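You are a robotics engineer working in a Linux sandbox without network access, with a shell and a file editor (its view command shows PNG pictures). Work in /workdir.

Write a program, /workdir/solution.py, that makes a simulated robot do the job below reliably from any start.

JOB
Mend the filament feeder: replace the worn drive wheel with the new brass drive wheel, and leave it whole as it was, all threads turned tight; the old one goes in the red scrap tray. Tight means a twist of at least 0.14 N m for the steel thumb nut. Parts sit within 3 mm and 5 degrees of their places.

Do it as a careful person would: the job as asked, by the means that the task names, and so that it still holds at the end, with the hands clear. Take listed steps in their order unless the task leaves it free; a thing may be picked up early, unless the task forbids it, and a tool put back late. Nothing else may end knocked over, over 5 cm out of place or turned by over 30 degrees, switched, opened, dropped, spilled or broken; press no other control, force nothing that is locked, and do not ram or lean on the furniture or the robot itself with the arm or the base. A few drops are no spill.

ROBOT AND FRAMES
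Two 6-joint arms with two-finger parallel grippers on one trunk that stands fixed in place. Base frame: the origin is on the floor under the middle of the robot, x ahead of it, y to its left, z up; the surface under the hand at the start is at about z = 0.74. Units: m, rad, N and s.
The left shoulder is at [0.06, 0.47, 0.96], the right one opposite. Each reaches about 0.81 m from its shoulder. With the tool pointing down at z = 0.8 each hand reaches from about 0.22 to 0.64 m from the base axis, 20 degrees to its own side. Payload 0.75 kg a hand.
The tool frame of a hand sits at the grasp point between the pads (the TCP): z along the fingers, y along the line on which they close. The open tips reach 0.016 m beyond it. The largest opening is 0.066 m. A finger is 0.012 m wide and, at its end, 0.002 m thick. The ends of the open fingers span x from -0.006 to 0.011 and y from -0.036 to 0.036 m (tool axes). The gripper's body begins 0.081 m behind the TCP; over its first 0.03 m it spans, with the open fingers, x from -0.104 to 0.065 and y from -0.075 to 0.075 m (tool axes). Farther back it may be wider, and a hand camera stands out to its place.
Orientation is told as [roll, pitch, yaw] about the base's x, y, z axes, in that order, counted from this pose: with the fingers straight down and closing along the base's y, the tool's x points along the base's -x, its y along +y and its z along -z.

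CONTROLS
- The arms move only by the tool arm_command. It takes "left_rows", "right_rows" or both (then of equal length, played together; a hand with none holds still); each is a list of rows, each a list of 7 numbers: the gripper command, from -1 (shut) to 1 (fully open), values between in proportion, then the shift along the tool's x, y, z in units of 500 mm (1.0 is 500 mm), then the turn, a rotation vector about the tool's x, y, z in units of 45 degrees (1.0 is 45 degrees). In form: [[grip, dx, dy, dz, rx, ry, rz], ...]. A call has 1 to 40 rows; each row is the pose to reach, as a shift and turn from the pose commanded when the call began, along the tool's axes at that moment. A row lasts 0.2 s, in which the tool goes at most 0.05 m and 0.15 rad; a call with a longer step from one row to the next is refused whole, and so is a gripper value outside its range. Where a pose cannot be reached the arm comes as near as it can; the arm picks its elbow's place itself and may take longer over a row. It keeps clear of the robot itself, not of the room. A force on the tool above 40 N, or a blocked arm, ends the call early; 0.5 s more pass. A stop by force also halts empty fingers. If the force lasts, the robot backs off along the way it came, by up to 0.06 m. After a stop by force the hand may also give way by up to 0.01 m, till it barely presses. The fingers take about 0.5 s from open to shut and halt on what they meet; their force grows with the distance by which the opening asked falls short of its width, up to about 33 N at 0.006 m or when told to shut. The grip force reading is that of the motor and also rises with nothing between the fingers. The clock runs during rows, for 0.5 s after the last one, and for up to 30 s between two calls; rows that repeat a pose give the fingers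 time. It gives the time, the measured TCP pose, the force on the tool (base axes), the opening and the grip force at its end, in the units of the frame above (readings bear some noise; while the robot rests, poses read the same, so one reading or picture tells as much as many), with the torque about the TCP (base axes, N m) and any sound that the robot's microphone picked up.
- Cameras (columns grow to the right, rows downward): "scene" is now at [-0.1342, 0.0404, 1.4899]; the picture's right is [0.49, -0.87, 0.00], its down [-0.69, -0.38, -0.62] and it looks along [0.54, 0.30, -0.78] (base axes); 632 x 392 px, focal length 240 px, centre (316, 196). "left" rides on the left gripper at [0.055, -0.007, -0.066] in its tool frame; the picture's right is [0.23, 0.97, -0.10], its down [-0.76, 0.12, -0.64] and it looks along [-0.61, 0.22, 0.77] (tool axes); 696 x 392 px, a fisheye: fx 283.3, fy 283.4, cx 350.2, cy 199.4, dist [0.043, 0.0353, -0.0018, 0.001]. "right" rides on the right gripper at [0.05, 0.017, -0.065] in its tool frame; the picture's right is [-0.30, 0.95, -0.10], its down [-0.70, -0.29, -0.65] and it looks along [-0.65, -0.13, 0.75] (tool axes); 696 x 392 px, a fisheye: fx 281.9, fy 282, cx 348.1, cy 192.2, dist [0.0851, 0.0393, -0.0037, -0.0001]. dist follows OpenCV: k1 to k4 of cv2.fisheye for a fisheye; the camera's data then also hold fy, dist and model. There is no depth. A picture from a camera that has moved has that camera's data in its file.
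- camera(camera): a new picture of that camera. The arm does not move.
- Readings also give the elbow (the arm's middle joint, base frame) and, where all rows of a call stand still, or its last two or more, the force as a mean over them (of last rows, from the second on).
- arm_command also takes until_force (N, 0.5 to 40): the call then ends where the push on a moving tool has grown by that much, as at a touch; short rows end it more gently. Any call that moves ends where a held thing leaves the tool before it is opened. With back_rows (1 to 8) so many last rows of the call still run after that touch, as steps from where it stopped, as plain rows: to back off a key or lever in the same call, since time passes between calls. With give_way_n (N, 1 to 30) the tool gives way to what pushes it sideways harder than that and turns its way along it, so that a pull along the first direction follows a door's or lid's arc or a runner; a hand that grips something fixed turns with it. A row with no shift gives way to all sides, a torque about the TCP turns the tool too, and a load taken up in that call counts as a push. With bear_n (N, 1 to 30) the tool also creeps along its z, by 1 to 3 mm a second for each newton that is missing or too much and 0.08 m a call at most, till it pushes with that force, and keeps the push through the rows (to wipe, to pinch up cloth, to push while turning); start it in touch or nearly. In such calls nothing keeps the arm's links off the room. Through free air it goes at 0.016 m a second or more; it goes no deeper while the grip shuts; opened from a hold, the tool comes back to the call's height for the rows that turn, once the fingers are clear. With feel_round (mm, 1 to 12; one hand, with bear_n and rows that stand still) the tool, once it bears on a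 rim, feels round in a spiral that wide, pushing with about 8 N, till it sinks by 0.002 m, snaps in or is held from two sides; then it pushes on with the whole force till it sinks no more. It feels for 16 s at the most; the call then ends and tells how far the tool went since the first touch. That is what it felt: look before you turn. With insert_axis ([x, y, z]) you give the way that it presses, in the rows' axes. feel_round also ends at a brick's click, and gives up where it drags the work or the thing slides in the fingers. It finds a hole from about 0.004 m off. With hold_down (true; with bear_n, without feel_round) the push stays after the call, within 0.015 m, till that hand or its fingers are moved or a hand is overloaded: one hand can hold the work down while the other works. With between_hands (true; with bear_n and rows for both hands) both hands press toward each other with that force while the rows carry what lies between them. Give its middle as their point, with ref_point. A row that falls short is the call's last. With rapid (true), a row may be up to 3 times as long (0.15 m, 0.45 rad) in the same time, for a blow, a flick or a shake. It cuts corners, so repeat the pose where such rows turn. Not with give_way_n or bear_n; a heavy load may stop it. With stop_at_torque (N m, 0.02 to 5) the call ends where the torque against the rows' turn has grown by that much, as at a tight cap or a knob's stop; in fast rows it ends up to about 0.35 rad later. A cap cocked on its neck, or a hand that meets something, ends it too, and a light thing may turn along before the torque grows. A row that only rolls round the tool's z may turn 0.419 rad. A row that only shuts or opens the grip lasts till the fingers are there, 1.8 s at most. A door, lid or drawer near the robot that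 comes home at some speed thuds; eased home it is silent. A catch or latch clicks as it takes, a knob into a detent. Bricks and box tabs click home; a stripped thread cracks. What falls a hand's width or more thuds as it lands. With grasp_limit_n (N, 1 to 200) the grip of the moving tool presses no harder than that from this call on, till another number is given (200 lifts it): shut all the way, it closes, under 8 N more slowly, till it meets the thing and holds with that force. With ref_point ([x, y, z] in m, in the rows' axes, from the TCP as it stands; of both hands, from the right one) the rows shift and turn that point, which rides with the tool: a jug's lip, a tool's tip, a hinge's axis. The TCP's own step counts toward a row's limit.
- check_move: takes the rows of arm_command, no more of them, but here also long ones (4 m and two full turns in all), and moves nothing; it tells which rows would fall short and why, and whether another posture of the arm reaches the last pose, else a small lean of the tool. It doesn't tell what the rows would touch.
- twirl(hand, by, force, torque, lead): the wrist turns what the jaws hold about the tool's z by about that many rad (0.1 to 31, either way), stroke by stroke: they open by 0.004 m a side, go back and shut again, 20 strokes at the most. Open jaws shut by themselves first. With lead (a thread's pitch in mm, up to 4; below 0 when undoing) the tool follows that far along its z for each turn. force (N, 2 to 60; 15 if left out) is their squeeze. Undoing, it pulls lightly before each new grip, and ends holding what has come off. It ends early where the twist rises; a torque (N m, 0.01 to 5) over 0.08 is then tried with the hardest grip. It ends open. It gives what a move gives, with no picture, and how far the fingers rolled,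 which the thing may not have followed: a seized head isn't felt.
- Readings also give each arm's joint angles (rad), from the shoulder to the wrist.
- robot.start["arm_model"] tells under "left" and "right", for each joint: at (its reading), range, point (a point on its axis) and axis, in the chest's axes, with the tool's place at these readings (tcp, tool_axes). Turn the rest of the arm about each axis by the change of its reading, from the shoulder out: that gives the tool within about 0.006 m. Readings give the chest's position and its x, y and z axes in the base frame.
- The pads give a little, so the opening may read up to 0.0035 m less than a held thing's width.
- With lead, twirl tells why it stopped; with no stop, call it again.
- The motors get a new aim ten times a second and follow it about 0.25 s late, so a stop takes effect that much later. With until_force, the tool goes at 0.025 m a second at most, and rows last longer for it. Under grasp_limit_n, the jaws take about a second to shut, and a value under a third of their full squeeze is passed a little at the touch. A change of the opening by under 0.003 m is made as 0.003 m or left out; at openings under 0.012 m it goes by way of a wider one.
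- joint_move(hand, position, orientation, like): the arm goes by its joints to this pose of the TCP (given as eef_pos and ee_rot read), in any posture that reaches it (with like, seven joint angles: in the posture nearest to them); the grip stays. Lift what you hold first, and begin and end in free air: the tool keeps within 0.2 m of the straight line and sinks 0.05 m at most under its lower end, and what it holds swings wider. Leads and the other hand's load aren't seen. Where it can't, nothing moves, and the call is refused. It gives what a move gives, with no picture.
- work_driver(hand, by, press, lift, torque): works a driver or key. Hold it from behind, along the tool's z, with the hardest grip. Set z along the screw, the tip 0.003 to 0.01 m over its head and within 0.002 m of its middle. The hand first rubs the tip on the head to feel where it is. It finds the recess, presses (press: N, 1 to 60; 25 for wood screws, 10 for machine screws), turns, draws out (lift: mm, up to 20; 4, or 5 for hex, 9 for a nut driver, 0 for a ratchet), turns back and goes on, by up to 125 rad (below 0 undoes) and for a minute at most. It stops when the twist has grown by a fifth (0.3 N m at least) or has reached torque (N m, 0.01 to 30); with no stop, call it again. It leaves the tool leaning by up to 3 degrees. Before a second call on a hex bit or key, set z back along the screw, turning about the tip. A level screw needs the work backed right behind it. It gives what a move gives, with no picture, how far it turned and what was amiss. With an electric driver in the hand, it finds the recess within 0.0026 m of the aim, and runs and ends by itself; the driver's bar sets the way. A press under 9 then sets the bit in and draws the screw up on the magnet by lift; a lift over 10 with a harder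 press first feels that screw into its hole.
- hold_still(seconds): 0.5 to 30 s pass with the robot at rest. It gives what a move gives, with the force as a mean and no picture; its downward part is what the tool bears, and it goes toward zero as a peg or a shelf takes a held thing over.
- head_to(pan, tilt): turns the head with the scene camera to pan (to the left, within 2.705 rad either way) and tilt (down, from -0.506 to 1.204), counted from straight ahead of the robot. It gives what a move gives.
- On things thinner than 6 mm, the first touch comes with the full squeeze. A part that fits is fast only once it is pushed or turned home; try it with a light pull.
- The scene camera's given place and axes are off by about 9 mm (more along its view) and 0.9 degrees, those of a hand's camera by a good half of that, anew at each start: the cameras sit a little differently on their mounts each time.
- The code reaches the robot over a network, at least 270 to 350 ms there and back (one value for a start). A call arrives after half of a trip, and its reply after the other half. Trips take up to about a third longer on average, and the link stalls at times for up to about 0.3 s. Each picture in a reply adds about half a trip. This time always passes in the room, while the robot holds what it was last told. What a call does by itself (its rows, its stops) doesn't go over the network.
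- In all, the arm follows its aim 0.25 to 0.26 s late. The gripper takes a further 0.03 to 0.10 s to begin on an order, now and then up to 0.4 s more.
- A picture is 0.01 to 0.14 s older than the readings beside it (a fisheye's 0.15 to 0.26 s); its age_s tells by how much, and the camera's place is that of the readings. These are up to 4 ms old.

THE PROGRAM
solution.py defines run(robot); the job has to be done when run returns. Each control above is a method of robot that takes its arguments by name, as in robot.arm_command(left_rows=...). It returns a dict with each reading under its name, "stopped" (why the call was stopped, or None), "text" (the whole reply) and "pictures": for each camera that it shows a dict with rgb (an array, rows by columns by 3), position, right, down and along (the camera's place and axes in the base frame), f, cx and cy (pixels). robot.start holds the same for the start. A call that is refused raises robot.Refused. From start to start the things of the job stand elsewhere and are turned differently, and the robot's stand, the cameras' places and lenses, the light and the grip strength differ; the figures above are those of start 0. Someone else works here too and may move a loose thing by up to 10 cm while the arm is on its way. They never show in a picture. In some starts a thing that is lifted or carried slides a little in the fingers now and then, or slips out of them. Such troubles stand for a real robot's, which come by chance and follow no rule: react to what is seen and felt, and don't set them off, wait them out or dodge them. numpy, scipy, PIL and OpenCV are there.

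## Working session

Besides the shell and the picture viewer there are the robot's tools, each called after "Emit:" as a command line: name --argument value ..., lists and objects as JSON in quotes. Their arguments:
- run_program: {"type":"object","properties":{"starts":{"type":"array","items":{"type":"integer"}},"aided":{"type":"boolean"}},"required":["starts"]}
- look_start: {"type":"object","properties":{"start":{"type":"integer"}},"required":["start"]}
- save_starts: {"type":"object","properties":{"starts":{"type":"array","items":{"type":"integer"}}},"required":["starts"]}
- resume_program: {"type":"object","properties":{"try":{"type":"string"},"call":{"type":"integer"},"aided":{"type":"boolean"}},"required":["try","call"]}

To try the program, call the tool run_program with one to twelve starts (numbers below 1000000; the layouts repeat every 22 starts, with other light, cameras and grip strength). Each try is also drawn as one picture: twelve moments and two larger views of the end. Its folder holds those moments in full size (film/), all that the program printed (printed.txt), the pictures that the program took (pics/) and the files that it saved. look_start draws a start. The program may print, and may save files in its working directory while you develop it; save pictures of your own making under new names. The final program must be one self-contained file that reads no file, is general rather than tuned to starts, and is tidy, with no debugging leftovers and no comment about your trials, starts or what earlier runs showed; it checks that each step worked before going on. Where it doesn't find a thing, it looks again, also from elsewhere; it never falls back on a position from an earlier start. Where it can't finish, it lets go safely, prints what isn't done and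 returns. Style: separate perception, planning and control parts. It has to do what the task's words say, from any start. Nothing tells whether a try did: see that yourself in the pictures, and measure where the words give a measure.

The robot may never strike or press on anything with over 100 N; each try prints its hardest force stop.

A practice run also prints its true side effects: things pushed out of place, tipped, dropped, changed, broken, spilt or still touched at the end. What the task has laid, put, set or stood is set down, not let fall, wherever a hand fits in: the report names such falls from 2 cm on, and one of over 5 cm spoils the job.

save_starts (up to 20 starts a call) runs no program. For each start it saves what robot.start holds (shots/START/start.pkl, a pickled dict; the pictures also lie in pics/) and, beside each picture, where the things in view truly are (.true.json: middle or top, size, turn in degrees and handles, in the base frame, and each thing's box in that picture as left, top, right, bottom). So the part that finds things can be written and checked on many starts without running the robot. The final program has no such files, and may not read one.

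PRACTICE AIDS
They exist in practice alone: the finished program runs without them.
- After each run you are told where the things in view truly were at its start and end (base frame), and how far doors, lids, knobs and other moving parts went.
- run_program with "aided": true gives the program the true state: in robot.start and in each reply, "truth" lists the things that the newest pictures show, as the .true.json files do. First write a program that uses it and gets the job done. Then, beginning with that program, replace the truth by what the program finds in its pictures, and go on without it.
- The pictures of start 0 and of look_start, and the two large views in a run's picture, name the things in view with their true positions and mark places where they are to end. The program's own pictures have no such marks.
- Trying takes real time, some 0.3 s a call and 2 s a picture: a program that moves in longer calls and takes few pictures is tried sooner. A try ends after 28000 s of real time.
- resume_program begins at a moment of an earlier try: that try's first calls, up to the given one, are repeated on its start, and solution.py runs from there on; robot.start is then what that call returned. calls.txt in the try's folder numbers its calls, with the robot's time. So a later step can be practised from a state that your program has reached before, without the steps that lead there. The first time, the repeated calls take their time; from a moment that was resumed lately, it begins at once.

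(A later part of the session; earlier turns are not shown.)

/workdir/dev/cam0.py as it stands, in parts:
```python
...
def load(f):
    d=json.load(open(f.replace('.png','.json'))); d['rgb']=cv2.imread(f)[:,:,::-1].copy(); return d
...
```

View /tmp/m.png

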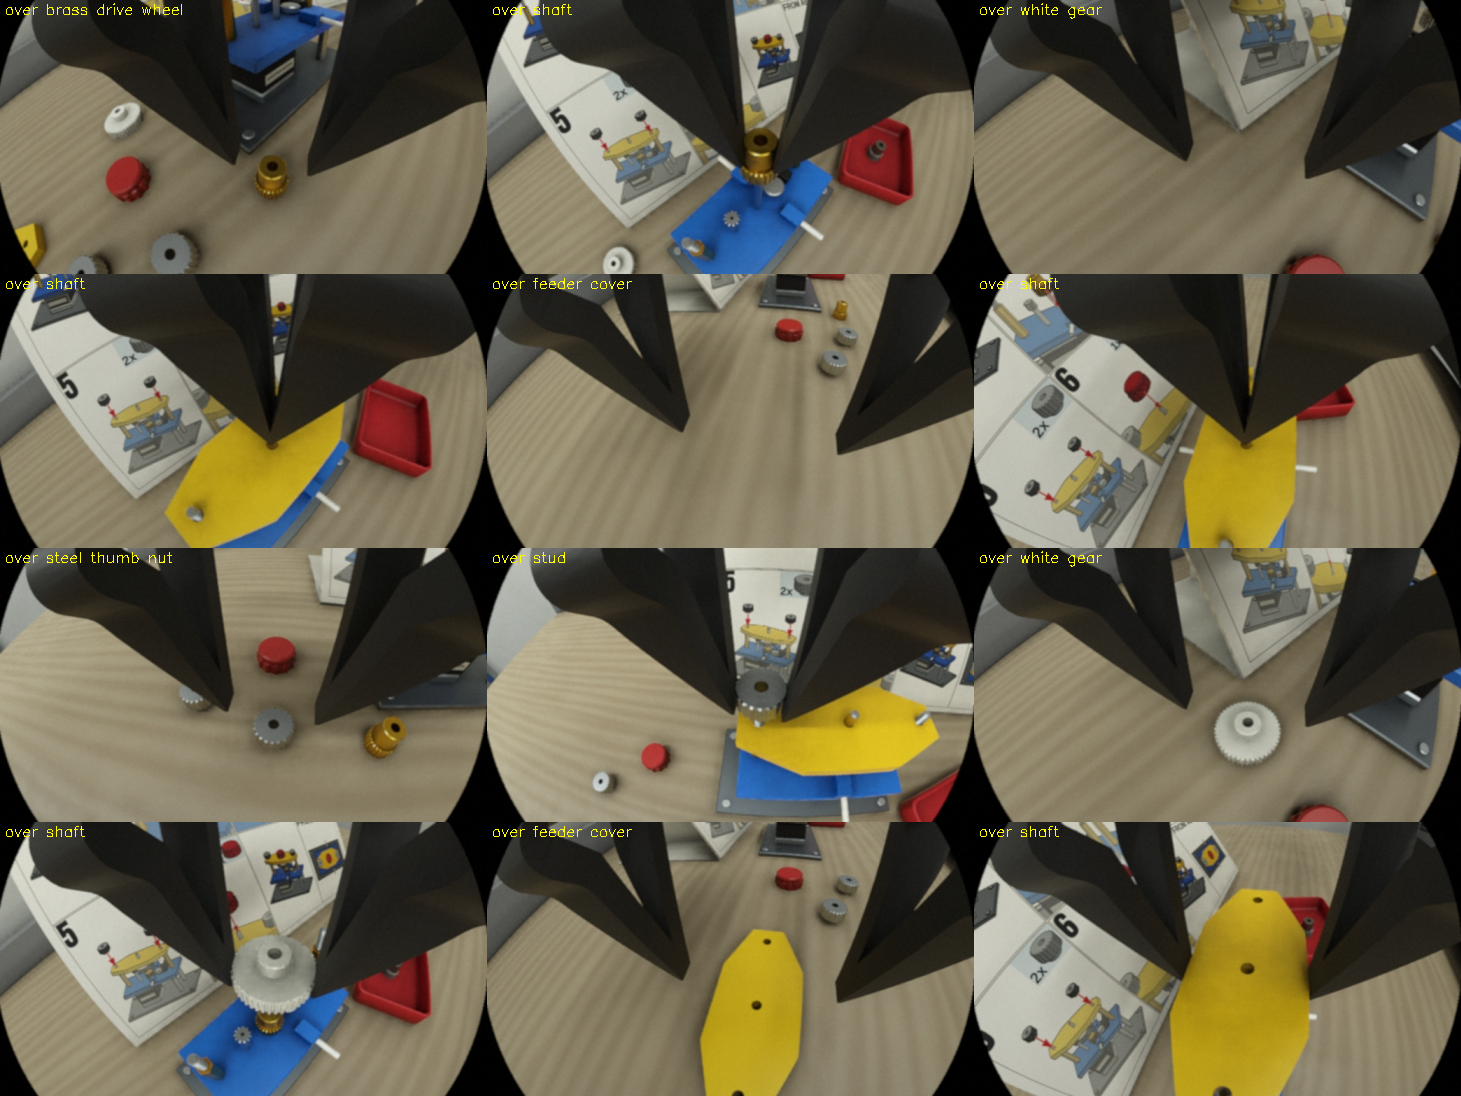

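```bash
cd /workdir && grep -n "stopped" -A4 dev/old_arm.py | head -40; grep -n -i "tighten\|more\|stop" runs/012_start0/log.txt | cut -c1-260 | head -32; grep -n "pull" runs/011_start0/log.txt runs/009_start0/log.txt runs/008_start0/log.txt| cut -c1-160 | head -14; python - <<'E'
import pickle
V=pickle.load(open('/workdir/runs/013_start0/views.pkl','rb')); print(list(V[0][1].keys()))
E
grep -n "def snap" -A5 dev/base.py
```

```text
130:            if reply["stopped"]:
131-                reached = self.chain.forward(self.joints)[0]
132-                self.aim = min(part, key=lambda aim: distance(aim, reached))
133-                break
134-        return reply
--
158:        if free and not reply["stopped"]:
159-            short = np.clip(last - self.joints, -0.008, 0.008) * ((way != 0) | (np.abs(self.joints - before) > 0.002))
160-            self.sag += 0.3 * short
161-            self.play = np.clip(self.play + 0.1 * way * short, 0.5 * self.PLAY, 1.6 * self.PLAY)
162-        return reply
--
201:            if reply["stopped"]:
202-                return False
203-
204-    def relax(self):
205-        """Sets the command in the middle of the play, where the joints yield most evenly."""
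60:tighten t 415.9 tip [-47.8   0.1 109.5] z [0.3 0.2] roll -2.79 gap 19.7 F [-3.3  1.2  2.9] T 0.06 gf 33.1 []
63:tighten t 430.8 tip [-48.   -0.7 108.9] z [0.2 0.1] roll -2.8 gap 19.6 F [-4.6  2.6  4.5] T 0.06 gf 32.6 []
66:tighten t 443.2 tip [-48.   -1.2 107.7] z [ 0.3 -0.1] roll -2.8 gap 19.4 F [-3.8  1.8  3.7] T 0.09 gf 33.5 []
69:tighten t 456.4 tip [-48.   -1.4 107.5] z [ 0.2 -0.1] roll -2.79 gap 19.7 F [-2.2  2.7  5.8] T 0.11 gf 33.1 []
72:tighten t 471.6 tip [-47.8  -0.3 107.1] z [0.3 0.1] roll -2.79 gap 19.7 F [-3.6  1.9  4.2] T 0.12 gf 33.3 []
75:tighten t 486.2 tip [-47.9  -0.6 106.6] z [0.4 0.1] roll -2.8 gap 19.4 F [-2.9  2.5  7.3] T 0.14 gf 32.7 []
78:tighten t 500.1 tip [-47.9  -0.8 106.3] z [0.3 0. ] roll -2.79 gap 19.7 F [-2.   1.6  6.6] T 0.06 gf 33.3 []
81:tighten t 514.2 tip [-47.8   0.8 105.5] z [0.6 0.4] roll -2.66 gap 19.4 F [ 0.1 -0.1  1.4] T -0.33 gf 32.6 ['stopped in row 14 (left hand): the torque grew by the amount asked; the commanded pose is now the measured one']
84:more t 515.3 tip [-47.8   0.8 105.5] z [0.6 0.4] roll -2.69 gap 19.4 F [ 2.  -1.1  0.6] T 0.33 gf 33.1 []
87:more t 516.3 tip [-47.8   0.8 105.5] z [0.6 0.4] roll -2.74 gap 19.4 F [ 1.8 -1.1  1.3] T 0.38 gf 32.5 []
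90:more t 517.4 tip [-47.8   1.3 105.5] z [0.5 0.5] roll -2.8 gap 19.4 F [ 2.  -1.2  0.3] T 0.4 gf 32.9 []
93:more t 518.5 tip [-47.6   1.3 105.5] z [0.6 0.5] roll -2.86 gap 19.4 F [ 1.6 -1.1 -0.3] T 0.42 gf 33.1 []
96:more t 519.5 tip [-47.3   1.9 105.5] z [0.7 0.6] roll -2.92 gap 19.6 F [ 3.1 -2.1  0.2] T 0.39 gf 33.1 []
99:more t 520.5 tip [-47.3   2.1 105.6] z [0.8 0.6] roll -2.99 gap 19.6 F [ 1.8 -2.4  0.2] T 0.39 gf 33.1 []
102:more t 521.6 tip [-46.7   2.7 105.6] z [0.8 0.8] roll -3.05 gap 19.4 F [ 3.9 -2.5  0.2] T 0.19 gf 33.3 []
105:more t 522.6 tip [-46.6   2.7 105.6] z [0.8 0.8] roll -3.05 gap 19.4 F [ 4.  -2.5  1. ] T 0.19 gf 33.3 ['left hand out of reach, approached as far as the arm can: row 1 (row 1: joint 6 at its end (1 is at the shoulder); short by 0.001 m and 0.052 rad)']
108:more t 523.7 tip [-46.4   2.6 105.6] z [0.4 1.1] roll -3.05 gap 19.4 F [ 0.8  0.9 -0.9] T 0.14 gf 33.1 ['left hand out of reach, approached as far as the arm can: row 1 (row 1: joint 6 at its end (1 is at the shoulder); short by 0.001 m and 0.052 rad)']
111:more t 524.7 tip [-46.5   2.7 105.7] z [0.3 1.2] roll -3.05 gap 19.4 F [ 3.7 -0.4 -0.2] T 0.08 gf 33.1 ['left hand out of reach, approached as far as the arm can: row 1 (row 1: joint 6 at its end (1 is at the shoulder); short by 0.001 m and 0.052 rad)']
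runs/009_start0/log.txt:5:pull109 t 17.0 tip [  0.1   0.5 109.9] z [ 0.1 -0. ] roll 0.49 gap 26.5 F [ 2.  -0.9 -2.3] T 0.05 gf 32.8 ['heard: pop']
runs/009_start0/log.txt:6:pull113 t 18.0 tip [  0.1  -0.6 113.4] z [-0.1  0.1] roll 0.5 gap 26.5 F [ 0.  -0.5 -2. ] T -0.04 gf 32.8 []
runs/009_start0/log.txt:7:pull117 t 19.0 tip [ -0.3  -0.9 116.9] z [-0.1 -0. ] roll 0.5 gap 26.5 F [-1.  -0.3 -2.1] T 0.02 gf 32.8 []
runs/009_start0/log.txt:8:pull121 t 20.1 tip [ -0.4  -0.7 120.4] z [-0.1 -0. ] roll 0.49 gap 26.5 F [-0.5 -0.1 -2.4] T 0.05 gf 32.6 []
runs/009_start0/log.txt:9:pulled t 21.7 tip [ -0.2  -0.6 135.2] z [-0.1  0.1] roll 0.5 gap 26.5 F [-0.9 -0.1 -3.3] T 0.06 gf 32.5 []
runs/009_start0/log.txt:55:pull100 t 340.6 tip [-0.2 -0.5 98.2] z [-0.1 -0.2] roll -0.96 gap 49.0 F [ 2.8 -1.5 -3.9] T -0.13 gf 33.1 []
runs/009_start0/log.txt:56:pull104 t 341.7 tip [ -0.3  -0.6 102.2] z [-0.3 -0.2] roll -0.96 gap 49.0 F [ 2.7 -2.1 -4.9] T -0.12 gf 32.6 []
runs/009_start0/log.txt:57:pull108 t 342.7 tip [ -0.1  -0.6 106.7] z [ 0.1 -0.6] roll -0.97 gap 49.0 F [ 0.2 -1.2 -3.9] T -0.03 gf 32.8 []
runs/009_start0/log.txt:58:pull112 t 343.8 tip [ -0.1  -0.7 110.5] z [-0.1 -0.2] roll -0.96 gap 49.0 F [ 4.7 -1.6 -4.5] T -0.02 gf 33.3 []
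runs/009_start0/log.txt:59:pulled t 346.0 tip [ -1.1  -3.4 132.9] z [-0.5 -0.9] roll -0.96 gap 49.0 F [-0.2 -0.9 -3.7] T -0.06 gf 33.0 []
runs/009_start0/log.txt:71:pull83 t 444.3 tip [-1.1 -0.5 82.1] z [-0.6 -0. ] roll -0.41 gap 33.7 F [ 0.3 -2.4 -5.2] T 0.08 gf 33.4 []
runs/009_start0/log.txt:72:pull87 t 445.4 tip [-0.7 -0.9 88.1] z [ 0.3 -0.6] roll -0.41 gap 33.7 F [ 0.2 -1.3 -3.4] T -0.09 gf 32.7 []
runs/009_start0/log.txt:73:pull91 t 446.4 tip [-1.  -0.7 91.7] z [-0.5  0.1] roll -0.4 gap 33.7 F [ 1.9 -1.  -3.8] T 0.05 gf 32.9 []
runs/009_start0/log.txt:74:pull95 t 447.4 tip [-0.8 -0.5 95.2] z [ 0.4 -0.5] roll -0.41 gap 33.7 F [ 0.3 -1.7 -3.4] T 0.02 gf 32.3 []
['stopped', 'time', 'left_eef_pos', 'left_ee_rot', 'left_ft_force', 'left_wrist_torque', 'left_finger_gap', 'left_gripper_force', 'left_joint angles', 'left_elbow', 'right_eef_pos', 'right_ee_rot', 'right_ft_force', 'right_wrist_torque', 'right_finger_gap', 'right_gripper_force', 'right_joint angles', 'right_elbow', "left joints allow a turn about the tool's z of", 'chest position', 'chest axes', 'head pan, tilt', 'truth']
```

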